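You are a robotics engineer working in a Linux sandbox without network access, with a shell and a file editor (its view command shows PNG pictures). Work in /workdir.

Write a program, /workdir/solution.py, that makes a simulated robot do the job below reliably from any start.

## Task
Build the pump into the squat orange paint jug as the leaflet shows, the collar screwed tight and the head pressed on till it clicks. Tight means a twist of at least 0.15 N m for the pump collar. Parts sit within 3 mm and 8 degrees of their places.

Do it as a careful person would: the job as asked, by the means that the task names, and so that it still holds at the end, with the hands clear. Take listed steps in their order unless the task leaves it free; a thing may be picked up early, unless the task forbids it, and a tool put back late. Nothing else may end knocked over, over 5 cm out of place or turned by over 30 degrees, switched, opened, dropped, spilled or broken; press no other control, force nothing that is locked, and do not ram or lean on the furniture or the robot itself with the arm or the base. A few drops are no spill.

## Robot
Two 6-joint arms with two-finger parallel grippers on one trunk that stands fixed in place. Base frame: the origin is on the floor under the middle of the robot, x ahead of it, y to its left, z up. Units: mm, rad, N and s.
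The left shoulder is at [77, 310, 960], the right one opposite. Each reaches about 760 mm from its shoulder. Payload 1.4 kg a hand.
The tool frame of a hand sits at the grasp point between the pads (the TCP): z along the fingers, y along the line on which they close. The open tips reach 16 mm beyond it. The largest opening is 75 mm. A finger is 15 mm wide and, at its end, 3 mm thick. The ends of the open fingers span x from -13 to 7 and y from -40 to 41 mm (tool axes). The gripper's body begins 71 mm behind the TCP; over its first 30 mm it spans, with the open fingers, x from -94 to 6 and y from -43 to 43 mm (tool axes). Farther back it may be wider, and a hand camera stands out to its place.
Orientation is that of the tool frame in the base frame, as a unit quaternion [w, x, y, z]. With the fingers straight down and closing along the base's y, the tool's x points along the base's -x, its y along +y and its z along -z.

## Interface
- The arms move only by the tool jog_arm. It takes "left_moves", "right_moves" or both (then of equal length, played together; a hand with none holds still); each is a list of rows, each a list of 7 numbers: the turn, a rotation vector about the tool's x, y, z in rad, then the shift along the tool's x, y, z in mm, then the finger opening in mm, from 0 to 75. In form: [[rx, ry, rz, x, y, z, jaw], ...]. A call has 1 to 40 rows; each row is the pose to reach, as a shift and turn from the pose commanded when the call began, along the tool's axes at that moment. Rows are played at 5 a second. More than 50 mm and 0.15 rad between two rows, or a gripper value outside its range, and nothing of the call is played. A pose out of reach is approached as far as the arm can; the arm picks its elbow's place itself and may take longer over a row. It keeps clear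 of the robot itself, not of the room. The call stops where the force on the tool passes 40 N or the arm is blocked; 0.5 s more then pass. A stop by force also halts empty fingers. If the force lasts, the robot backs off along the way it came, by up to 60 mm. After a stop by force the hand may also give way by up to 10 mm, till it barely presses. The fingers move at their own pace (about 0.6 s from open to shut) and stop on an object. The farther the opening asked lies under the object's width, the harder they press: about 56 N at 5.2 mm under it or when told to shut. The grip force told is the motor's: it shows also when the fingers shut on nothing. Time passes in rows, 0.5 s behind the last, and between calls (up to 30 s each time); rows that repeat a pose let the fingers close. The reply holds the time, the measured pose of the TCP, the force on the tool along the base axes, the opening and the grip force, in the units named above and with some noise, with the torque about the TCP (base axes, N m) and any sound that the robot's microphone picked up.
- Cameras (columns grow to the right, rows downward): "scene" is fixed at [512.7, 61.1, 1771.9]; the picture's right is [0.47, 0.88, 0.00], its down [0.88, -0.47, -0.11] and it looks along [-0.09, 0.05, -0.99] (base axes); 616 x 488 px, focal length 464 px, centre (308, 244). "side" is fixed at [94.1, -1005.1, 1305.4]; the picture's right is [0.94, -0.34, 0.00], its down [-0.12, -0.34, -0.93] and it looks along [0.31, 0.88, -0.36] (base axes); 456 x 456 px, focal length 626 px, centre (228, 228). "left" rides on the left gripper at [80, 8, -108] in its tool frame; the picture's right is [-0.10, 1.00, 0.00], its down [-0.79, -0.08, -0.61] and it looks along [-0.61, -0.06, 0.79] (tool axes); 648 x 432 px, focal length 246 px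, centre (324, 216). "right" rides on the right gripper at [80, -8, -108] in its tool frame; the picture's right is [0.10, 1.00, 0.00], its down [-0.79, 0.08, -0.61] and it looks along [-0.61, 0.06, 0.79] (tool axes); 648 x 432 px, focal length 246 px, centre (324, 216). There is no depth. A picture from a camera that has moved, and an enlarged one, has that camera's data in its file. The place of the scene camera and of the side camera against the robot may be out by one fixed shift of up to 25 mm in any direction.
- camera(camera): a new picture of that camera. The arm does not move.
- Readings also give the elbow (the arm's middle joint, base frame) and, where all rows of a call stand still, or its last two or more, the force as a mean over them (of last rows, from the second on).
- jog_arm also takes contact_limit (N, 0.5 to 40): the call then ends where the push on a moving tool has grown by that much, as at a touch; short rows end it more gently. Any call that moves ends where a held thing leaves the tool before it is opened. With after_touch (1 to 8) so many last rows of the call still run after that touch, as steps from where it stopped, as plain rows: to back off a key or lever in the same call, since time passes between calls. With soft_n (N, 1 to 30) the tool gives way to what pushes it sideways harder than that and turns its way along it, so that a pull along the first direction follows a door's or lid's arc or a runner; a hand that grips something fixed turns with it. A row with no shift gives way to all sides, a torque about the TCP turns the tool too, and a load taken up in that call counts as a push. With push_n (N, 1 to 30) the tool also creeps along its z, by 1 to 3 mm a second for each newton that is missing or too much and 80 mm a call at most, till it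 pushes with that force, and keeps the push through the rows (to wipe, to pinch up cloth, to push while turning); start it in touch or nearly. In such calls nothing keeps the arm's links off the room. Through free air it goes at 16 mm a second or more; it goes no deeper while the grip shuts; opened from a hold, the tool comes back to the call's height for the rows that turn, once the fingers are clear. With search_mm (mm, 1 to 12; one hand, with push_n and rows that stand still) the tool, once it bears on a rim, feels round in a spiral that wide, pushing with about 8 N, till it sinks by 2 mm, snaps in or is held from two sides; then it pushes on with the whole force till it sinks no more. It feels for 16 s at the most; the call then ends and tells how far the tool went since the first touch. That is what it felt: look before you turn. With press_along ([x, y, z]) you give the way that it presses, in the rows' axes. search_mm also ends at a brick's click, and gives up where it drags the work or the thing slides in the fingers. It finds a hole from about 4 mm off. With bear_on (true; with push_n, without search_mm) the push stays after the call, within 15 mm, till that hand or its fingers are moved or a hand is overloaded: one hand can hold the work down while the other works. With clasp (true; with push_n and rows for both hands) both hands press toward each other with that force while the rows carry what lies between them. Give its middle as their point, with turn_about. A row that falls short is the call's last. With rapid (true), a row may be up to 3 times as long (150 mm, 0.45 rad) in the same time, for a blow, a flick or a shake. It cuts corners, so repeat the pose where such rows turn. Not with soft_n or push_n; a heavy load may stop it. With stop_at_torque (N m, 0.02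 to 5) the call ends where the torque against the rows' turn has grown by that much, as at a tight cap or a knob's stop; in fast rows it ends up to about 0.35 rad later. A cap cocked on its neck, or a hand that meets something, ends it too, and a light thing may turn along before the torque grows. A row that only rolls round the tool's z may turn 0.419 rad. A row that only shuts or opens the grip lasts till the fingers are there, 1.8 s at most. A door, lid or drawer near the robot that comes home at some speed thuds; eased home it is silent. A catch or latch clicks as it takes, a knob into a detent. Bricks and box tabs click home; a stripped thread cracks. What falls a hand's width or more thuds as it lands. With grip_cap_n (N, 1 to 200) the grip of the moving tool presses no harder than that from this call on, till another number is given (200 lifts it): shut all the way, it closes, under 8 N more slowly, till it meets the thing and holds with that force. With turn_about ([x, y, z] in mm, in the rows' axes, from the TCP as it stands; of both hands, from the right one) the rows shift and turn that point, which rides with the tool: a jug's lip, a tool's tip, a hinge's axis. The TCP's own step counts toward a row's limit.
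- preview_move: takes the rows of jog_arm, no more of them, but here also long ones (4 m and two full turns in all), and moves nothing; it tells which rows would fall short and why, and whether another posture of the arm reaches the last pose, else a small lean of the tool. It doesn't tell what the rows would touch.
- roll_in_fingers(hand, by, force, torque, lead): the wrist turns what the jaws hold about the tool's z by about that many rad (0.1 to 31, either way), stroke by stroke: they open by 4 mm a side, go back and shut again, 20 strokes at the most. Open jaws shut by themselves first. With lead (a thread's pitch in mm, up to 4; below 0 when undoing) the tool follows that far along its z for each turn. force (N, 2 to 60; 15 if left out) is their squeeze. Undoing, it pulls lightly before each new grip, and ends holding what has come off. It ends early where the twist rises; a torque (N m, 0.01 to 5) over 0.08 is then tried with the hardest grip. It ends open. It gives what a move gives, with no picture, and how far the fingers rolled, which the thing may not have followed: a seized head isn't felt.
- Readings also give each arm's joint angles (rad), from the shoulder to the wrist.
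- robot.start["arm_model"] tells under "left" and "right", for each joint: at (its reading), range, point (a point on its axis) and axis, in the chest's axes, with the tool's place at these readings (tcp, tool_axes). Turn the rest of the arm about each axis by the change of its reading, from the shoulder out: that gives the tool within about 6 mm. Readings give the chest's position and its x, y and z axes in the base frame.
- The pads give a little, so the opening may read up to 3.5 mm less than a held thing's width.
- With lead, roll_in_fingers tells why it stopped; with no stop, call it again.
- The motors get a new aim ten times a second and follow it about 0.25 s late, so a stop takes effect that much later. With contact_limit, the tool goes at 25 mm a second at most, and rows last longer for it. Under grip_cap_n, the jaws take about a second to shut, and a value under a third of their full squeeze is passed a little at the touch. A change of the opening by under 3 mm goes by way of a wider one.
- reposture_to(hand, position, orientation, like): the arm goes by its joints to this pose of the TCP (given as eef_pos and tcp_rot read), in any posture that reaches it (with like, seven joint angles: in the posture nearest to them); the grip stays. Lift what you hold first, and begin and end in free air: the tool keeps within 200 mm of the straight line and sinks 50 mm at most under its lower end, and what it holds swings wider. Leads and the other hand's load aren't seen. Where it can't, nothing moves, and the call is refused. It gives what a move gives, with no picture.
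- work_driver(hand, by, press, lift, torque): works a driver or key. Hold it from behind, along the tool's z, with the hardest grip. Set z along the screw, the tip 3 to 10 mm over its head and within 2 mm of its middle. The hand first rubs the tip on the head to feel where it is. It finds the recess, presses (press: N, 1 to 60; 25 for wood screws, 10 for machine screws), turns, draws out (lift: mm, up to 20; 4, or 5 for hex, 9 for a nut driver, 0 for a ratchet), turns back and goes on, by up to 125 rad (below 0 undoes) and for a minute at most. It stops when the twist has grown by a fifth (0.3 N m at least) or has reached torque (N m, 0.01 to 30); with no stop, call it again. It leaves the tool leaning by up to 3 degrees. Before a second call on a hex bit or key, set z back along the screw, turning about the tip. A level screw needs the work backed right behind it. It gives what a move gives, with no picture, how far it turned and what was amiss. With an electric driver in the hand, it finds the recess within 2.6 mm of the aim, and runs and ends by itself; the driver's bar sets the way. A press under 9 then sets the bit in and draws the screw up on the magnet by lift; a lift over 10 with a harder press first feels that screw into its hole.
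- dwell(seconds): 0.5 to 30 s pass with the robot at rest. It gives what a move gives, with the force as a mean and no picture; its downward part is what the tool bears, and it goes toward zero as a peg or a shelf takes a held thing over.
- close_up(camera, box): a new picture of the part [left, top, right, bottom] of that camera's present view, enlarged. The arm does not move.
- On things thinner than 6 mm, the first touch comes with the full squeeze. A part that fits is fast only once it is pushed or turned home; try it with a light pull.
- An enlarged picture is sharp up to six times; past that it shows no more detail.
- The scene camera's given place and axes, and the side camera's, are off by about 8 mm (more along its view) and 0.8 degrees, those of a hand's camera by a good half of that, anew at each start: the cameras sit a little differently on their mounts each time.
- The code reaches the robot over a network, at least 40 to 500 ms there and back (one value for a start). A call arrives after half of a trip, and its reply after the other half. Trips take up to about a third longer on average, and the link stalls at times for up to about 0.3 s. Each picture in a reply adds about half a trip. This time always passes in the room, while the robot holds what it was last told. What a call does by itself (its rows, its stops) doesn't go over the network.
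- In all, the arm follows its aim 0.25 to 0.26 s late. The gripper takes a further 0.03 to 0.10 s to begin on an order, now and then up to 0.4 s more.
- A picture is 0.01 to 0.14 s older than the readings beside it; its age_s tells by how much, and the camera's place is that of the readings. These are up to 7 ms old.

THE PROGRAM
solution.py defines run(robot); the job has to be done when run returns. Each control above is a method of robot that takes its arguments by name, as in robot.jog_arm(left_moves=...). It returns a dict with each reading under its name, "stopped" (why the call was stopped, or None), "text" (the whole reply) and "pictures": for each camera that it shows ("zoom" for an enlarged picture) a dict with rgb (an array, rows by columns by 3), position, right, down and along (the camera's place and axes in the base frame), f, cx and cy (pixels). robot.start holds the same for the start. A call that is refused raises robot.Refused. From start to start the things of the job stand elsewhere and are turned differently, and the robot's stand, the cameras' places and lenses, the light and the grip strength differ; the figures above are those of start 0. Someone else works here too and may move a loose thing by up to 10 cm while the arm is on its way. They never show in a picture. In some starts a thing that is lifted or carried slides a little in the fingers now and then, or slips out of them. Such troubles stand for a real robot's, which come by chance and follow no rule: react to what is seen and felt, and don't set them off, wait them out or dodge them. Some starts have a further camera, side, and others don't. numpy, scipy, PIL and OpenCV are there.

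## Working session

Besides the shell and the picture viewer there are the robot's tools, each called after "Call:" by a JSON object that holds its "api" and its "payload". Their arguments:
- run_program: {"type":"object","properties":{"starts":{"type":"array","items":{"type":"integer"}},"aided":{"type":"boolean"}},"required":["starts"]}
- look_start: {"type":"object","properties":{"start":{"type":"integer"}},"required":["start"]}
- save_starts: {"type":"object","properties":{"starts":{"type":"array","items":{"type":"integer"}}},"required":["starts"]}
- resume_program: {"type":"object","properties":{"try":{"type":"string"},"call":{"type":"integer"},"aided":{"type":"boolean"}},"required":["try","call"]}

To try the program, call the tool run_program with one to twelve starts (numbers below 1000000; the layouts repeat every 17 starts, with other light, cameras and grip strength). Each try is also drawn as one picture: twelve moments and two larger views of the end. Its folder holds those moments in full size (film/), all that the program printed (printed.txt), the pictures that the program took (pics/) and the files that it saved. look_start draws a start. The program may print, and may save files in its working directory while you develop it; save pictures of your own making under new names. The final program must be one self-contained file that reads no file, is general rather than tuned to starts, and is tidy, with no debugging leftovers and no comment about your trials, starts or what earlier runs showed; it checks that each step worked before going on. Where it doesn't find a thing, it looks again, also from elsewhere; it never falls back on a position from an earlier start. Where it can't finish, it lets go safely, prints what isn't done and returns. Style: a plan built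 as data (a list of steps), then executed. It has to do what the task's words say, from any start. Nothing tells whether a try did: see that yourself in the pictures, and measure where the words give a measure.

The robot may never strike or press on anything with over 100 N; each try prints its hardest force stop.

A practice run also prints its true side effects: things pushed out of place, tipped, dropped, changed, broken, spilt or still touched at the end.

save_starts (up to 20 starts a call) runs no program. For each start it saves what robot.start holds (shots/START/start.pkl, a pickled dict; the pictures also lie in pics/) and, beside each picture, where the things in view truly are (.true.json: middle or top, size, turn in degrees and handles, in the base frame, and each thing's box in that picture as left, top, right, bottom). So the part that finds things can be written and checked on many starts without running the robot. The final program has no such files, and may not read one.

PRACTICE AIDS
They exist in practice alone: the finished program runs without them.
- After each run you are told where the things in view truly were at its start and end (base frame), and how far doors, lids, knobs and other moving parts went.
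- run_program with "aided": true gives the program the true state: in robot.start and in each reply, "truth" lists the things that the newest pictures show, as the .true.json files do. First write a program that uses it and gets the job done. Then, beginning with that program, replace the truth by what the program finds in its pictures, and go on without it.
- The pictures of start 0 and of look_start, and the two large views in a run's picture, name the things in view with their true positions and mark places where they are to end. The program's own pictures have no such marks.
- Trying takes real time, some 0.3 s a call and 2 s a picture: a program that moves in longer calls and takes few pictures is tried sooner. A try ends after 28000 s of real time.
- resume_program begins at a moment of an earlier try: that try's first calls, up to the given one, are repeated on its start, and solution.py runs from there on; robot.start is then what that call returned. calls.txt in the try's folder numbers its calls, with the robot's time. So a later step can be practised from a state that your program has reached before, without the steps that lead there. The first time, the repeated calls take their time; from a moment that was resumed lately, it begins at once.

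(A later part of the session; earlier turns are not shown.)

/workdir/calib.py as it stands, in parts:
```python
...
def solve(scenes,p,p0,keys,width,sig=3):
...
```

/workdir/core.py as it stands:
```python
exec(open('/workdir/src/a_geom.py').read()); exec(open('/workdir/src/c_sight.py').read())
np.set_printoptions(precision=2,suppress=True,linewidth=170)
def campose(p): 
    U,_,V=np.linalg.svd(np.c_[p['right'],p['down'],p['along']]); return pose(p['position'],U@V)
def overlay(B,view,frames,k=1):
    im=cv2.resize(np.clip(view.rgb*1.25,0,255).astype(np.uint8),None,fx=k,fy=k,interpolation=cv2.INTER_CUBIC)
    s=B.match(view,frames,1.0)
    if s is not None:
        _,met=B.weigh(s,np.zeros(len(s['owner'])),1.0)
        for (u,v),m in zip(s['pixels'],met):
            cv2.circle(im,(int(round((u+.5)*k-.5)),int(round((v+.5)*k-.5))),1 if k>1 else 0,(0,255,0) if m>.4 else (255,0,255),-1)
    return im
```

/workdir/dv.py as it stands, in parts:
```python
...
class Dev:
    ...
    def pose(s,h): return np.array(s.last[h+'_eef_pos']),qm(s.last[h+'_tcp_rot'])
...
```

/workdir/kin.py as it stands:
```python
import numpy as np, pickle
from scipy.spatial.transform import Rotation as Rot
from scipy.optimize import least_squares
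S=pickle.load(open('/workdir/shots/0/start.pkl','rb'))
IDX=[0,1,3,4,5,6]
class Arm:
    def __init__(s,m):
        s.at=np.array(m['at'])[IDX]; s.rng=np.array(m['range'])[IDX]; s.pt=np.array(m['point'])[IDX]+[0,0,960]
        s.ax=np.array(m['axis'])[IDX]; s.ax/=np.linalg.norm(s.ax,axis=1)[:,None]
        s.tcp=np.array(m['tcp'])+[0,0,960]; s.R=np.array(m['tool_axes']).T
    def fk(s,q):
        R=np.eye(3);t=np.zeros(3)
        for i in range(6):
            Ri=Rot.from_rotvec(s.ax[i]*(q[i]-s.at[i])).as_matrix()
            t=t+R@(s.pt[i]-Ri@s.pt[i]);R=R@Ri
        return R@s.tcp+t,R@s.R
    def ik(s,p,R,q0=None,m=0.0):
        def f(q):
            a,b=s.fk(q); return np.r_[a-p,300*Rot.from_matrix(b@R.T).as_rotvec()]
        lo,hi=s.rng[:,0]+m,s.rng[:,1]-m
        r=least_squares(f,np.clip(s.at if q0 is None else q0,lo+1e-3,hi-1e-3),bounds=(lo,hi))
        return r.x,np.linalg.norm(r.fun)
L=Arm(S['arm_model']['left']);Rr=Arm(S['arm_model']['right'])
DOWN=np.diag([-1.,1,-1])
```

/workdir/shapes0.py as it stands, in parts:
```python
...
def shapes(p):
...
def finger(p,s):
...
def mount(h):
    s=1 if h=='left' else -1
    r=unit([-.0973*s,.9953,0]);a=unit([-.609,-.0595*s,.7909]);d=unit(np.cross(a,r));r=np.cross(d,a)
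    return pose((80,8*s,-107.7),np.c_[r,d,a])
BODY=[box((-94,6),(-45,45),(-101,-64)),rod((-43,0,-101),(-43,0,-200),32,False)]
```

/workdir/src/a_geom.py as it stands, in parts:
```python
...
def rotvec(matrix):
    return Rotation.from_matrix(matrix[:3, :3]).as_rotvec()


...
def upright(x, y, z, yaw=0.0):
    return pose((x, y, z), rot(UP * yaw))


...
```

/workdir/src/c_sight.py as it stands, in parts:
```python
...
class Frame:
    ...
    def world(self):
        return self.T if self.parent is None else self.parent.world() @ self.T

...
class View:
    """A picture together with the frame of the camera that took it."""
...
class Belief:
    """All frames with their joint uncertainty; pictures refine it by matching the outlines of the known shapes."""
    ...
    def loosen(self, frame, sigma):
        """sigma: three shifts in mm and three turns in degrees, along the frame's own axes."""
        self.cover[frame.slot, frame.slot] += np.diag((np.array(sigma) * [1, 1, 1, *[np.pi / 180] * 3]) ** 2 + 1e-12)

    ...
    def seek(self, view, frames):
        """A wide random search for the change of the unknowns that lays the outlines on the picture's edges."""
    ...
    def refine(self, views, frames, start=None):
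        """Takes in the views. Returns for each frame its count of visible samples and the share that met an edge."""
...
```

```bash
cd /workdir
cat > t5.py <<'EOF'
from shapes0 import *
import pickle,sys
from kin import Arm,IDX
from dv import qm
d=sys.argv[1]
rec,am,truth=pickle.load(open(d+'/rec.pkl','rb'));log=pickle.load(open(d+'/log.pkl','rb'))
p=pickle.load(open('p2.pkl','rb'));pf=pickle.load(open('pf.pkl','rb'))
def jac(A,q):
    P,R=A.fk(q);J=np.zeros((6,6))
    for i in range(6):
        e=np.zeros(6);e[i]=1e-5;a,b=A.fk(q+e);J[:,i]=np.r_[a-P,rotvec(b@R.T)]/1e-5
    return J
for h in('left','right'):
    A=Arm(am[h]);X=[];Y=[];q=None
    for e in rec:
        if e['h']!=h:continue
        r=e['read'];qm_=np.array(r[h+'_joint angles'])[IDX];qc,_=A.ik(*e['cmd'],qm_);J=jac(A,qm_)
        X.append(qc-qm_);Y.append(J.T@np.r_[np.array(r[h+'_contact_force'])/1000,r[h+'_torque']])
    X=np.array(X);Y=np.array(Y)
    print(h,'kp',[round(np.polyfit(X[:,i],Y[:,i],1)[0],1) for i in range(6)],'corr',[round(np.corrcoef(X[:,i],Y[:,i])[0,1],2) for i in range(6)],'band',np.percentile(X,[10,90],axis=0)*1000)
T={t['name'].split()[-1]:t for e in log for t in e['truth']}
S=shapes(p);B=Belief();F={}
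for n in('jug','board','collar','ring','block'):
    F[n]=B.add(n,None,upright(*T[n]['centre'][:2],740,np.radians(T[n]['yaw'])),S[n],[.3,.3,.001,.001,.001,.3])
for n,(x,y,z) in dict(barrel=(-35,25,12),piston=(-35,-30,12),spring=(40,25,12),ball=(40,-30,21)).items():
    F[n]=B.add(n,F['board'],pose((x,y,z)),S[n],[.5,.5,.001,.5,.5,.001])
F['head']=B.add('head',F['block'],upright(-20,0,22.15,np.pi/2),S['head'],[.2,.2,.001,.5,.5,1])
fr=list(F.values());H={}
for h in('left','right'):
    rd=B.add('read',None,np.eye(4));tool=B.add('tool',rd,np.eye(4),BODY,[9,9,9,3,3,3]);cam=B.add('cam',tool,mount(h),sigma=[2.5,2.5,5.5,.35,.35,.35])
    H[h]=(rd,tool,cam,[B.add('f',tool,pose((0,s*37.5,0)),finger(pf,s)) for s in(1,-1)])
out=[];prev=None
for e in log:
    h=e['cam'];rd,tool,cam,fs=H[h];rd.T=campose(e['pic'])@inv(mount(h));k=int(e['name'][-3:])-1
    B.loosen(tool,[3,3,3,1,1,1]);v=View(cam,e['pic'])
    if prev!=h: B.refine([v],fs,B.seek(v,fs))
    rep=B.refine([v],fr,B.seek(v,fr));prev=h
    sd=np.sqrt(np.diag(B.cover)[tool.slot])
    tw=np.r_[tool.world()[:3,3]-rd.T[:3,3],rotvec(tool.world()@inv(rd.T))]
    qm_=np.array(e['read'][h+'_joint angles'])[IDX];A=Arm(am[h]);J=jac(A,qm_)
    qc,_=A.ik(*rec[k]['cmd'],qm_)
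    out.append(dict(h=h,tag=rec[k]['tag'],q=qm_,tw=tw,J=J,qc=qc,R=rd.T,sd=sd))
    print(h[0],rec[k]['tag'],tw[:3],np.degrees(tw[3:]),'dq',np.round(1000*np.linalg.solve(J,tw)).astype(int),'fr',np.round((qc-qm_)*1000).astype(int),'sd',sd[:3].max().round(1),np.degrees(sd[3:]).max().round(1),round(rep['jug'][1],1))
pickle.dump(out,open('kerr_%s.pkl'%d[-2:].strip('t'),'wb'))
EOF
python3 t5.py runs/007_start2 | cut -c1-150
```

```text
left kp [np.float64(-23.4), np.float64(0.6), np.float64(-84.3), np.float64(55.4), np.float64(-2.5), np.float64(-7.1)] corr [np.float64(-0.15), np.floa
 [  3.19  14.84   8.51   9.63   2.35   5.57]]
right kp [np.float64(-10.5), np.float64(16.4), np.float64(-66.7), np.float64(-0.3), np.float64(2.3), np.float64(-3.9)] corr [np.float64(-0.17), np.flo
 [  2.88  18.05   5.03   7.53   9.23   7.98]]
l z [-0.67  7.12 -6.35] [ 0.84  0.94 -1.25] dq [-15   0  10  13 -28 -24] fr [  2  11  13 -14  -8  -3] sd 0.6 0.2 0.9
l z [-0.96  6.62 -6.48] [ 0.8   0.93 -1.3 ] dq [-14   0  11  12 -28 -24] fr [  2  13  11 -11  -8  -1] sd 0.5 0.2 0.9
l z [-0.69  6.98 -6.52] [ 0.7   0.74 -1.41] dq [-15  -2  16   4 -31 -25] fr [ 2 19 -1 -5 -8 -3] sd 0.5 0.2 0.9
l z [-0.73  7.1  -7.07] [ 0.71  0.78 -1.29] dq [-15  -1  18   3 -29 -24] fr [  0  10 -17  11  -8  -1] sd 0.5 0.2 0.9
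l z [-0.69  7.23 -7.09] [ 0.79  0.84 -1.3 ] dq [-15  -1  16   6 -29 -25] fr [  0   6 -16  11  -8  -1] sd 0.5 0.2 0.9
l z [-1.06  6.82 -6.66] [ 0.76  0.85 -1.27] dq [-14  -2  16   7 -28 -24] fr [ 0 10  6 -8 -8 -1] sd 0.5 0.2 0.9
l rad [-1.    6.67 -7.3 ] [ 0.71  0.77 -1.46] dq [-14  -2  19   2 -31 -26] fr [ 1 -3  1  0 -7  0] sd 0.4 0.2 0.9
l rad [-1.83  6.71 -7.88] [ 0.72  0.75 -1.14] dq [-12  -4  26  -3 -24 -22] fr [  0 -16   6  -8  -8  -1] sd 0.4 0.2 0.9
l rad [-1.29  6.63 -7.49] [ 0.75  0.79 -1.15] dq [-13  -1  19   2 -25 -23] fr [ -1 -18  10  -8  -9  -2] sd 0.4 0.2 0.9
l rad [-0.75  6.59 -6.69] [ 0.83  0.88 -1.02] dq [-13   1  11  10 -23 -21] fr [  0  15 -10   8  -8  -1] sd 0.5 0.2 0.9
l rad [-0.79  6.77 -6.54] [ 0.83  0.89 -1.03] dq [-13   0  12  11 -23 -21] fr [  1  16 -18  11  -7   0] sd 0.5 0.2 0.9
l rad [-1.23  6.98 -7.65] [ 0.71  0.8  -1.13] dq [-14  -2  21   0 -25 -22] fr [  0 -15   2  -6  -8  -1] sd 0.4 0.2 0.9
l tan [-2.24  6.32 -7.42] [ 0.63  0.66 -1.1 ] dq [-11  -6  29  -6 -23 -21] fr [  1 -12  -4  -3  -3   1] sd 0.4 0.2 0.9
l tan [-1.47  7.36 -7.51] [ 0.65  0.63 -1.12] dq [-14  -5  29  -7 -25 -23] fr [  3 -15   2  -6   3   6] sd 0.4 0.2 0.9
l tan [-1.19  7.02 -7.57] [ 0.83  0.89 -1.1 ] dq [-13  -1  17   6 -24 -22] fr [  3 -16   5  -7   4   8] sd 0.4 0.2 0.9
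l tan [-2.83  4.78 -7.49] [ 0.76  0.81 -1.33] dq [ -9  -2  21   2 -24 -22] fr [ -5 -11  -1  -2  -8  -1] sd 0.4 0.2 0.9
l tan [-2.6   4.45 -7.31] [ 0.8   0.87 -1.24] dq [ -8   0  15   7 -22 -21] fr [-2 -8 -7  1 -8 -3] sd 0.4 0.2 0.9
l tan [-0.97  7.05 -7.59] [ 0.7   0.8  -1.17] dq [-14  -1  19   2 -26 -23] fr [  3 -11   0  -2   1   4] sd 0.4 0.2 0.9
l rand [-2.8   2.93 -6.51] [ 0.08  0.55 -1.3 ] dq [-11  -1  21  -8 -28 -19] fr [ -1 -11   1  23  -8  -7] sd 0.7 0.2 0.9
l rand [-3.79  3.74 -2.44] [-0.23  0.91 -0.8 ] dq [-11  -3   7  15 -24 -13] fr [ 1 10 -6  2 -4 -2] sd 0.5 0.2 0.9
l rand [-3.87  4.65 -3.71] [ 0.29  0.94 -0.6 ] dq [ -8  -6  17   8 -14 -13] fr [  1 -12  -7   3   8   6] sd 0.6 0.2 0.9
l rand [-1.36  2.72 -0.91] [-0.46  1.3  -0.52] dq [-12  10 -14  23 -22 -14] fr [-2 12 -7  1  0 -8] sd 0.4 0.2 0.9
l rand [-2.04  4.16 -2.42] [ 0.3   1.53 -0.64] dq [-10   7  -7  23 -18 -16] fr [ 1  7 -5  2  6  5] sd 0.3 0.2 0.9
l rand [-1.53  5.72 -4.5 ] [ 0.38  1.65 -0.85] dq [-15   5   1  17 -25 -20] fr [ 4 -7  1 -3  2 -1] sd 0.3 0.2 0.9
l rand [-2.36  2.49 -0.71] [-0.12  1.32 -0.5 ] dq [ -8   8 -13  25 -16 -12] fr [-1 10 -5  1 -8 -3] sd 0.4 0.2 0.9
l rand [-0.84  4.09 -1.54] [ 0.44  1.28 -0.02] dq [ -9  11 -13  25 -10  -8] fr [ 4 -1  0  3 -7 -5] sd 0.6 0.2 1.0
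l rand [-1.7   2.81 -5.42] [ 0.62  1.2  -1.6 ] dq [-10   3   5   9 -29 -25] fr [  1  18   5 -14  11   5] sd 0.6 0.2 0.9
l rand [-2.54  2.79 -3.76] [ 0.05  1.32 -1.12] dq [ -9   3   2  13 -24 -19] fr [  0  15 -10   7  -4   5] sd 0.4 0.2 0.9
l rand [-2.66  5.37 -4.25] [ 0.32  0.96 -0.65] dq [-12  -2   9  13 -18 -16] fr [  1 -12   9 -11  -9  -1] sd 0.4 0.2 0.9
l rand [-5.04  2.62 -7.27] [-1.09  0.85 -0.71] dq [-13 -12  40 -16 -33   0] fr [ 1  9 -4  5  3  4] sd 2.2 0.5 0.9
l rand [-2.02  2.9   0.12] [-0.7   1.28 -0.3 ] dq [-12   9 -17  25 -21 -12] fr [  3  15 -15  10   1   3] sd 0.3 0.2 0.9
l rand [-2.61  2.42 -0.86] [-0.41  1.57 -0.4 ] dq [-10  12 -21  32 -19 -10] fr [ 4 -8  1 -5  7  7] sd 0.4 0.2 0.9
r rand [-8.1  -4.77  5.18] [-2.94  1.51 -0.88] dq [ 11  -8 -23  66  53  -4] fr [  2  19 -20   4   4   4] sd 0.5 0.2 0.8
r rand [-8.73 -8.42  3.78] [-2.48  1.21 -0.79] dq [ -1 -21   2  47  41 -17] fr [ -3  18 -17  -5 -10  -7] sd 0.5 0.2 0.8
r rand [ 0.16 -2.54  0.33] [-2.2  -0.62  1.41] dq [  8   6 -14  20  29 -32] fr [ 3 10 -5  5  5  3] sd 0.3 0.2 0.9
r rand [-3.1  -1.77 -3.09] [-1.73  0.07  1.02] dq [  4  -6  21 -13  10 -32] fr [ 1 -9  6 -9  8 11] sd 1.6 0.5 0.9
r rand [ 0.03 -3.45  0.23] [-2.39 -0.47  1.5 ] dq [  8   4  -9  15  30 -32] fr [  1  12 -11   7  -7   2] sd 0.3 0.2 1.0
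r rand [-0.83 -0.98  0.95] [-2.08 -0.32  1.74] dq [ 12   3 -10  16  28 -30] fr [ -5  18 -15   9  -5  -9] sd 0.3 0.2 0.9
r rand [ 0.3  -3.24 -0.29] [-2.35 -0.68  1.07] dq [  6   5 -12  20  30 -32] fr [  3  12  -2 -14  -7   1] sd 0.3 0.2 0.9
r rand [-3.16 -1.06 -0.74] [-2.44 -0.13  1.42] dq [ 13  -5   8   4  27 -34] fr [ -7 -17  12  -9   8   6] sd 0.4 0.2 1.0
r rand [-0.4  -1.18  0.43] [-1.82 -0.13  1.87] dq [ 10   3  -7  11  23 -31] fr [-3  9 -6  4 -5 -9] sd 0.4 0.2 0.9
r rand [-2.47 -0.    1.04] [-2.18  0.16  1.45] dq [ 13  -2  -4  15  26 -29] fr [-3 12  2 -9  5  9] sd 0.4 0.2 1.0
r rand [-0.43 -2.9  -1.74] [-2.58 -0.46  0.6 ] dq [  6   3  -4  12  26 -36] fr [  5   8  -1 -13  10  -6] sd 0.4 0.2 0.9
r rand [-1.87 -0.79  0.62] [-2.09 -0.11  1.88] dq [ 14   0  -4  12  27 -30] fr [-3 -8  3  8  1  4] sd 0.3 0.2 1.0
r rand [-1.43 -0.35 -0.7 ] [-2.24 -0.4   1.13] dq [ 11  -1  -1  10  26 -32] fr [ -5  10  -9   4 -11  -8] sd 0.4 0.2 0.9
r rand [-0.05 -2.5  -1.79] [-2.63 -0.42  1.2 ] dq [  7  11 -19  26  25 -38] fr [ 1 -9  0 -6 12  5] sd 0.3 0.2 0.9
```

```bash
cd /workdir; ls; ls src runs; wc -l src/* *.py
```

```text
__pycache__
calib.py
cams.pkl
core.py
dv.py
kerr_2.pkl
kin.py
mont.py
p.pkl
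p2.pkl
pf.pkl
pics
runs
shapes0.py
shots
solution.py
src
start0
t1.py
t2.py
t3.py
t4.py
t5.py
v
runs:
002_start0
003_start11
004_start0
005_start0
006_start7
007_start2

src:
a_geom.py
c_sight.py
  199 src/a_geom.py
  255 src/c_sight.py
   36 calib.py
   12 core.py
   45 dv.py
   24 kin.py
   16 mont.py
   42 shapes0.py
   25 solution.py
   27 t1.py
   32 t2.py
   38 t3.py
   11 t4.py
   44 t5.py
  806 total
```

```bash
cd /workdir; cat src/a_geom.py src/c_sight.py
```

```text
import cv2
import numpy as np
from scipy.spatial import ConvexHull
from scipy.spatial.transform import Rotation

UP = np.array([0.0, 0.0, 1.0])


# ---------------------------------------------------------------- rigid motions

def rot(vector):
    return cv2.Rodrigues(np.asarray(vector, float).reshape(3, 1))[0]


def rotvec(matrix):
    return Rotation.from_matrix(matrix[:3, :3]).as_rotvec()


def pose(position=(0, 0, 0), turn=None):
    T = np.eye(4)
    T[:3, 3] = position
    if turn is not None:
        T[:3, :3] = turn
    return T


def upright(x, y, z, yaw=0.0):
    return pose((x, y, z), rot(UP * yaw))


def inv(T):
    return pose(-T[:3, :3].T @ T[:3, 3], T[:3, :3].T)


def apply(T, points):
    return np.asarray(points, float) @ T[:3, :3].T + T[:3, 3]


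def nudge(twist):
    return pose(twist[:3], rot(twist[3:]))


def twist_of(T):
    return np.r_[T[:3, 3], rotvec(T)]


def unit(v):
    v = np.asarray(v, float)
    return v / np.maximum(np.linalg.norm(v, axis=-1, keepdims=True), 1e-12)


def yaw_of(T):
    return np.arctan2(T[1, 0], T[0, 0])


def wrap(angle):
    return (angle + np.pi) % (2 * np.pi) - np.pi


def tilt_of(T):
    return np.arccos(np.clip(T[2, 2], -1, 1))


def swing(a, b):
    """The shortest turn that takes direction a to direction b."""
    axis = np.cross(a, b)
    return rot(unit(axis) * np.arctan2(np.linalg.norm(axis), np.dot(a, b)))


# ---------------------------------------------------------------- shapes

class Lathe:
    """A solid of revolution about z. The profile runs counter-clockwise in (r, z); a third entry marks a crease."""

    def __init__(self, profile, at=None, drawn=True):
        self.T = np.eye(4) if at is None else at
        self.rz = np.array([p[:2] for p in profile], float)
        self.creases = [i for i, p in enumerate(profile) if len(p) > 2]
        self.drawn = drawn
        step = unit(np.diff(self.rz, axis=0))
        self.normals = np.c_[step[:, 1], -step[:, 0]]
        low, high = self.rz[:, 1].min(), self.rz[:, 1].max()
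        self.centre = apply(self.T, (0, 0, (low + high) / 2))
        self.reach = np.hypot(self.rz[:, 0].max(), (high - low) / 2)

    def outline(self, eye, spacing):
        """Points on the creases and limbs as seen from eye, with their tangents and outward normals."""
        e = apply(inv(self.T), eye)
        found = []
        for i in self.creases:
            r, z = self.rz[i]
            n = unit(self.normals[max(i - 1, 0)] + self.normals[min(i, len(self.normals) - 1)])
            a = np.linspace(0, 2 * np.pi, int(np.clip(2 * np.pi * r / spacing, 12, 160)), endpoint=False)
            out = np.c_[np.cos(a), np.sin(a), 0 * a]
            found.append((r * out + z * UP, np.cross(UP, out), n[0] * out + n[1] * UP))
        away, bearing = np.hypot(e[0], e[1]), np.arctan2(e[1], e[0])
        for (p, q), n in zip(zip(self.rz, self.rz[1:]), self.normals):
            if n[0] < 0.05:
                continue
            cosine = (p[0] + (p[1] - e[2]) * n[1] / n[0]) / max(away, 1e-6)
            count = int(np.linalg.norm(q - p) / spacing + 0.6)
            if abs(cosine) > 0.98 or count < 1:
                continue
            rz = p + (q - p) * ((np.arange(count) + 0.5) / count)[:, None]
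            for a in bearing + np.arccos(cosine) * np.array([1, -1]):
                out = np.array([np.cos(a), np.sin(a), 0])
                ones = np.ones((count, 1))
                found.append((rz[:, :1] * out + rz[:, 1:] * UP, ones * (n[0] * UP - n[1] * out),
                              ones * (n[0] * out + n[1] * UP)))
        if not found:
            return np.zeros((3, 0, 3))
        points, tangents, normals = (np.concatenate(x) for x in zip(*found))
        return apply(self.T, points), tangents @ self.T[:3, :3].T, normals @ self.T[:3, :3].T

    def hides(self, eye, points):
        """Whether the solid lies between the eye and each point."""
        back = inv(self.T)
        e = apply(back, eye)
        d = apply(back, points) - e
        (r0, z0), (r1, z1) = self.rz[:-1].T, self.rz[1:].T
        z1 = np.where(np.abs(z1 - z0) < 1e-3, z0 + 1e-3, z1)
        slope = (r1 - r0) / (z1 - z0)
        u, v = r0 + slope * (e[2] - z0), slope * d[:, 2:]
        a = (d[:, :2] ** 2).sum(1)[:, None] - v * v
        b = (d[:, :2] @ e[:2])[:, None] - u * v
        c = e[:2] @ e[:2] - u * u
        disc = b * b - a * c
        root, a = np.sqrt(np.maximum(disc, 0)), np.where(np.abs(a) < 1e-9, 1e-9, a)
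        hit = np.zeros(len(d), bool)
        for t in ((-b - root) / a, (-b + root) / a):
            s = (e[2] + t * d[:, 2:] - z0) / (z1 - z0)
            hit |= ((disc > 0) & (t > 0) & (t < 1) & (s >= 0) & (s <= 1)).any(1)
        return hit


class Hull:
    """A convex solid, of which the listed straight edges are looked for."""

    def __init__(self, corners, edges=()):
        corners = np.array(corners, float)
        self.planes = np.unique(ConvexHull(corners).equations.round(6), axis=0)
        self.edges = np.array(edges, float).reshape(-1, 2, 3)
        self.drawn = len(edges) > 0
        self.centre = corners.mean(0)
        self.reach = np.linalg.norm(corners - self.centre, axis=1).max()

    def outline(self, eye, spacing):
        found = []
        for p, q in self.edges:
            count = int(np.clip(np.linalg.norm(q - p) / spacing, 1, 80))
            gaps = self.planes @ np.r_[(p + q) / 2, 1]
            normal = unit(self.planes[gaps > gaps.max() - 0.3, :3].sum(0))
            ones = np.ones((count, 1))
            found.append((p + (q - p) * ((np.arange(count) + 0.5) / count)[:, None], ones * unit(q - p), ones * normal))
        return tuple(np.concatenate(x) for x in zip(*found))

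    def hides(self, eye, points):
        start = self.planes @ np.r_[eye, 1]
        rate = (points - eye) @ self.planes[:, :3].T
        rate = np.where(np.abs(rate) < 1e-9, 1e-9, rate)
        t = -start / rate
        enter = np.where(rate < 0, t, 0).max(1)
        leave = np.where(rate > 0, t, 1).min(1)
        return enter < leave


def box(xs, ys, zs, rims=()):
    """A box; its rim is looked for at each of the heights in rims."""
    round_it = [(xs[0], ys[0]), (xs[1], ys[0]), (xs[1], ys[1]), (xs[0], ys[1])]
    edges = [((*round_it[i - 1], z), (*round_it[i], z)) for z in rims for i in range(4)]
    return Hull([(*xy, z) for xy in round_it for z in zs], edges)


def rod(start, end, radius, drawn=True):
    way = np.subtract(end, start)
    length = np.linalg.norm(way)
    return Lathe([(0, 0), (radius, 0), (radius, length), (0, length)], pose(start, swing(UP, unit(way))), drawn)


class Ball:
    def __init__(self, centre, radius):
        self.centre, self.reach, self.drawn = np.array(centre, float), radius, True

    def outline(self, eye, spacing):
        to_eye = eye - self.centre
        rise = self.reach / np.linalg.norm(to_eye)
        a = np.linspace(0, 2 * np.pi, int(np.clip(2 * np.pi * self.reach / spacing, 12, 160)), endpoint=False)
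        axes = swing(UP, unit(to_eye))
        normals = np.c_[np.c_[np.cos(a), np.sin(a)] * np.sqrt(1 - rise ** 2), 0 * a + rise] @ axes.T
        return self.centre + self.reach * normals, unit(np.cross(axes[:, 2], normals)), normals

    def hides(self, eye, points):
        return passes_within(eye, points, self.centre, self.reach)


def passes_within(eye, points, centre, radius):
    d = points - eye
    t = np.clip(d @ (centre - eye) / (d * d).sum(1), 0, 1)
    return np.linalg.norm(eye + t[:, None] * d - centre, axis=1) < radius
# ---------------------------------------------------------------- what is believed about the room

class Frame:
    """A rigid thing or a camera, placed against its parent."""

    def __init__(self, name, parent, T, solids=()):
        self.name, self.parent, self.T, self.solids = name, parent, T, list(solids)
        self.slot = None
        self.shown = True

    def world(self):
        return self.T if self.parent is None else self.parent.world() @ self.T

    def chain(self):
        return [self] + ([] if self.parent is None else self.parent.chain())

    def point(self, z=0.0):
        return apply(self.world(), UP * z)


class View:
    """A picture together with the frame of the camera that took it."""

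    def __init__(self, camera, picture):
        self.camera = camera
        self.rgb = np.asarray(picture["rgb"], np.float32)
        self.f = picture["f"]
        self.centre = np.array([picture["cx"], picture["cy"]]) - 0.5
        self.size = np.array(self.rgb.shape[1::-1])
        self.smooth = cv2.GaussianBlur(self.rgb, (0, 0), 0.8)
        self.maps = {}

    def project(self, points):
        local = apply(inv(self.camera.world()), points)
        return self.f * local[..., :2] / np.maximum(local[..., 2:], 1.0) + self.centre, local[..., 2]

    def ray(self, pixel):
        return self.camera.world()[:3, :3] @ np.r_[(np.asarray(pixel) - self.centre) / self.f, 1.0]

    def on_level(self, pixel, z):
        eye, way = self.camera.point(), self.ray(pixel)
        return eye + way * (z - eye[2]) / min(way[2], -1e-3)

    def inside(self, pixels, margin=3):
        return ((pixels > margin) & (pixels < self.size - 1 - margin)).all(-1)

    def edge_map(self, blur):
        """Evidence for an edge at each pixel, for eight directions of its normal."""
        if blur not in self.maps:
            image = cv2.GaussianBlur(self.rgb, (0, 0), 1.0 + blur / 6)
            gx, gy = (cv2.Scharr(image, -1, dx, 1 - dx) / 32 for dx in (1, 0))
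            xx, xy, yy = (gx * gx).sum(2), (gx * gy).sum(2), (gy * gy).sum(2)
            power, angle = np.sqrt(xx + yy), 0.5 * np.arctan2(2 * xy, xx - yy)
            power = power ** 2 / (power ** 2 + (5.0 / (1.0 + blur / 6)) ** 2)
            layers = [cv2.GaussianBlur(power * np.cos(angle - np.float32(k * np.pi / 8)) ** 8, (0, 0), blur)
                      for k in range(8)]
            layers = np.stack(layers, -1)
            self.maps[blur] = layers - 0.7 * layers.mean(-1, keepdims=True)
        return self.maps[blur]

    def edges_near(self, pixels, normals, span):
        """Offsets and strengths of the best few edges along each normal."""
        steps = np.arange(-span - 1, span + 1.01, 0.5 if span < 8 else 1.0)
        along = np.c_[-normals[:, 1], normals[:, 0]]
        profile = 0
        for side in (-1.5, 0.0, 1.5):
            at = ((pixels + side * along)[:, None] + steps[None, :, None] * normals[:, None]).astype(np.float32)
            profile = profile + cv2.remap(self.smooth, at[..., 0], at[..., 1], cv2.INTER_CUBIC,
                                          borderMode=cv2.BORDER_REPLICATE) / 3
        pitch = steps[1] - steps[0]
        slope = np.linalg.norm(np.gradient(profile, pitch, axis=1), axis=2)
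        before, here, after = slope[:, :-2], slope[:, 1:-1], slope[:, 2:]
        peaks = np.where((here >= before) & (here > after), here, 0)
        offsets = steps[1:-1] + pitch * 0.5 * (before - after) / np.minimum(before - 2 * here + after, -1e-6)
        best = np.argsort(-peaks, axis=1)[:, :4]
        strength = np.take_along_axis(peaks, best, 1)
        return np.where(strength > 0, np.take_along_axis(offsets, best, 1), 0), strength


class Belief:
    """All frames with their joint uncertainty; pictures refine it by matching the outlines of the known shapes."""

    def __init__(self):
        self.frames = []
        self.cover = np.zeros((0, 0))
        self.random = np.random.default_rng(0)

    def add(self, name, parent, T, solids=(), sigma=None):
        frame = Frame(name, parent, T, solids)
        self.frames.append(frame)
        if sigma is not None:
            frame.slot = slice(len(self.cover), len(self.cover) + 6)
            self.cover = np.pad(self.cover, (0, 6))
            self.loosen(frame, sigma)
        return frame

    def loosen(self, frame, sigma):
        """sigma: three shifts in mm and three turns in degrees, along the frame's own axes."""
        self.cover[frame.slot, frame.slot] += np.diag((np.array(sigma) * [1, 1, 1, *[np.pi / 180] * 3]) ** 2 + 1e-12)

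    def place(self, frame, parent, T, sigma):
        frame.parent, frame.T, frame.shown = parent, T, True
        self.cover[frame.slot, :] = self.cover[:, frame.slot] = 0
        self.loosen(frame, sigma)

    def shift(self, delta):
        for frame in self.frames:
            if frame.slot is not None:
                frame.T = frame.T @ nudge(delta[frame.slot])

    def rates(self, frame, points, ways):
        """How far points that ride on the frame move along the given ways, for a change of each unknown."""
        J = np.zeros((len(points), len(self.cover)))
        for link in frame.chain():
            if link.slot is not None:
                W = link.world()
                J[:, link.slot] = np.c_[ways @ W[:3, :3], np.cross(points - W[:3, 3], ways) @ W[:3, :3]]
        return J

    def spread(self, frame, other, point):
        """Covariance of a point on one frame, as seen from the other."""
        points = np.tile(point, (3, 1))
        J = self.rates(frame, points, np.eye(3)) - self.rates(other, points, np.eye(3))
        return J @ self.cover @ J.T

    def outline(self, view, frames, gap=4.0):
        """The visible outline samples of the frames in a view."""
        eye = view.camera.point()
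        found = []
        for index, frame in enumerate(frames):
            W = frame.world()
            for solid in frame.solids if frame.shown else ():
                pixel, depth = view.project(apply(W, solid.centre))
                if not solid.drawn or depth < 15:
                    continue
                if not view.inside(pixel, -2.5 * solid.reach * view.f / depth):
                    continue
                spacing = max(gap * depth / view.f, 0.4)
                points, tangents, normals = solid.outline(apply(inv(W), eye), spacing)
                ones = np.ones(len(points))
                found.append((apply(W, points), tangents @ W[:3, :3].T, normals @ W[:3, :3].T,
                              index * ones.astype(int), spacing * ones))
        if not found:
            return None
        points, tangents, normals, owner, spacing = (np.concatenate(x) for x in zip(*found))
        pixels, depth = view.project(points)
        keep = view.inside(pixels) & (depth > 15)
        probes = points + 0.2 * normals
        for frame in self.frames:
            if not frame.shown or not frame.solids:
                continue
            back = inv(frame.world())
            local_eye, local = apply(back, eye), apply(back, probes)
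            for solid in frame.solids:
                near = keep & passes_within(local_eye, local, solid.centre, solid.reach)
                if near.any():
                    keep[near] = ~solid.hides(local_eye, local[near])
        if keep.sum() < 3:
            return None
        along = unit(view.project(points + 0.05 * tangents)[0] - pixels)[keep]
        return dict(points=points[keep], pixels=pixels[keep], normals=np.c_[along[:, 1], -along[:, 0]],
                    owner=owner[keep], spacing=spacing[keep], scale=view.f / depth[keep])

    def pixel_rates(self, view, frames, samples, directions):
        """How far each sample moves along a direction of the picture, for a change of each unknown."""
        W = view.camera.world()
        slant = (samples["pixels"] - view.centre) / view.f
        ways = (np.c_[directions, -(directions * slant).sum(1)] * samples["scale"][:, None]) @ W[:3, :3].T
        J = -self.rates(view.camera, samples["points"], ways)
        for index in np.unique(samples["owner"]):
            mine = samples["owner"] == index
            J[mine] += self.rates(frames[index], samples["points"][mine], ways[mine])
        return J

    def seek(self, view, frames):
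        """A wide random search for the change of the unknowns that lays the outlines on the picture's edges."""
        samples = self.outline(view, frames, 5.0)
        if samples is None:
            return np.zeros(len(self.cover))
        crowd = np.bincount(samples["owner"])[samples["owner"]]
        pick = self.random.random(len(crowd)) < 260 * crowd ** -0.5 / (crowd ** -0.5).sum()
        samples = {key: value[pick] for key, value in samples.items()}
        count = pick.sum()
        J = np.concatenate([self.pixel_rates(view, frames, samples, np.tile(d, (count, 1))) for d in np.eye(2)])
        root = np.linalg.cholesky(self.cover + 1e-10 * np.eye(len(self.cover)))
        _, sizes, basis = np.linalg.svd(J @ root / np.sqrt(count), full_matrices=False)
        basis, sizes = basis[sizes > 0.7], sizes[sizes > 0.7]
        if len(sizes) == 0 or sizes[0] < 1.5:
            return np.zeros(len(self.cover))
        moves = (J @ root @ basis.T).astype(np.float32)
        layer = np.round(np.arctan2(samples["normals"][:, 1], samples["normals"][:, 0]) * 8 / np.pi).astype(int) % 8
        home = samples["pixels"].T.ravel().astype(np.float32)

        def merit(guesses, blur):
            at = np.rint(home + guesses.astype(np.float32) @ moves.T).astype(np.int32)
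            u, v = np.clip(at[:, :count], 0, view.size[0] - 1), np.clip(at[:, count:], 0, view.size[1] - 1)
            seen = (u == at[:, :count]) & (v == at[:, count:])
            return (view.edge_map(blur)[v, u, layer] * seen).mean(1) * (1.5 + blur) - 0.006 * (guesses ** 2).sum(1)

        guesses = self.random.normal(size=(5000, len(sizes))) * np.clip(sizes / 8, 0.3, 1.2)
        guesses[0] = 0
        for blur, kept in ((5, 150), (5, 80), (2.5, 60), (2.5, 40), (2.5, 30), (1.2, 20), (1.2, 10), (1.2, 5)):
            order = np.argsort(-merit(guesses, blur))
            best = guesses[order[:kept]]
            jumps = self.random.normal(size=(1500, len(sizes))) * np.minimum(blur / sizes, 0.6)
            jumps *= self.random.random(jumps.shape) < max(0.35, 2 / len(sizes))
            guesses = np.concatenate([best, best[self.random.integers(kept, size=len(jumps))] + jumps])
        return root @ basis.T @ best[0]

    def match(self, view, frames, width):
        """Linear equations that pull the outlines onto the edges within about width pixels of them."""
        samples = self.outline(view, frames)
        if samples is None:
            return None
        samples["J"] = self.pixel_rates(view, frames, samples, samples["normals"])
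        samples["offsets"], strength = view.edges_near(samples["pixels"], samples["normals"], np.ceil(2.5 * width + 1))
        samples["trust"] = strength ** 2 / (strength ** 2 + 3.0 ** 2) * (strength / strength.max(1)[:, None].clip(1e-3)) ** 0.5
        samples["noise"] = 0.6 ** 2 + (0.12 * samples["scale"]) ** 2 * np.maximum(8 / samples["spacing"], 1)
        return samples

    @staticmethod
    def weigh(samples, moved, width):
        width = np.maximum(width, 0.12 * samples["scale"])[:, None]
        odds = samples["trust"] * np.exp(-0.5 * ((samples["offsets"] - moved[:, None]) / width) ** 2)
        total = odds.sum(1)
        return (odds * samples["offsets"]).sum(1) / (total + 1e-9), total / (total + 0.25)

    def refine(self, views, frames, start=None):
        """Takes in the views. Returns for each frame its count of visible samples and the share that met an edge."""
        size = len(self.cover)
        done = np.zeros(size) if start is None else start
        self.shift(done)
        root = np.linalg.cholesky(self.cover + 1e-10 * np.eye(size))
        stiffness, sets = np.eye(size), []
        for width in (3.0, 2.0, 1.4, 1.0):
            sets = [s for s in (self.match(view, frames, width) for view in views) if s is not None]
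            step = np.zeros(size)
            for _ in range(4):
                stiffness, pull = np.eye(size), -np.linalg.solve(root, done)
                for s in sets:
                    target, s["met"] = self.weigh(s, s["J"] @ step, width)
                    A = s["J"] @ root
                    weight = s["met"] / s["noise"]
                    stiffness += A.T @ (A * weight[:, None])
                    pull += A.T @ (weight * target)
                step = root @ np.linalg.solve(stiffness, pull)
            self.shift(step)
            done = done + step
        self.cover = root @ np.linalg.solve(stiffness, root.T)
        self.cover = (self.cover + self.cover.T) / 2
        report = {}
        for index, frame in enumerate(frames):
            met = np.concatenate([s["met"][s["owner"] == index] for s in sets] + [[]])
            report[frame.name] = (len(met), met.mean() / 0.8 if len(met) else 0.0)
        return report
```

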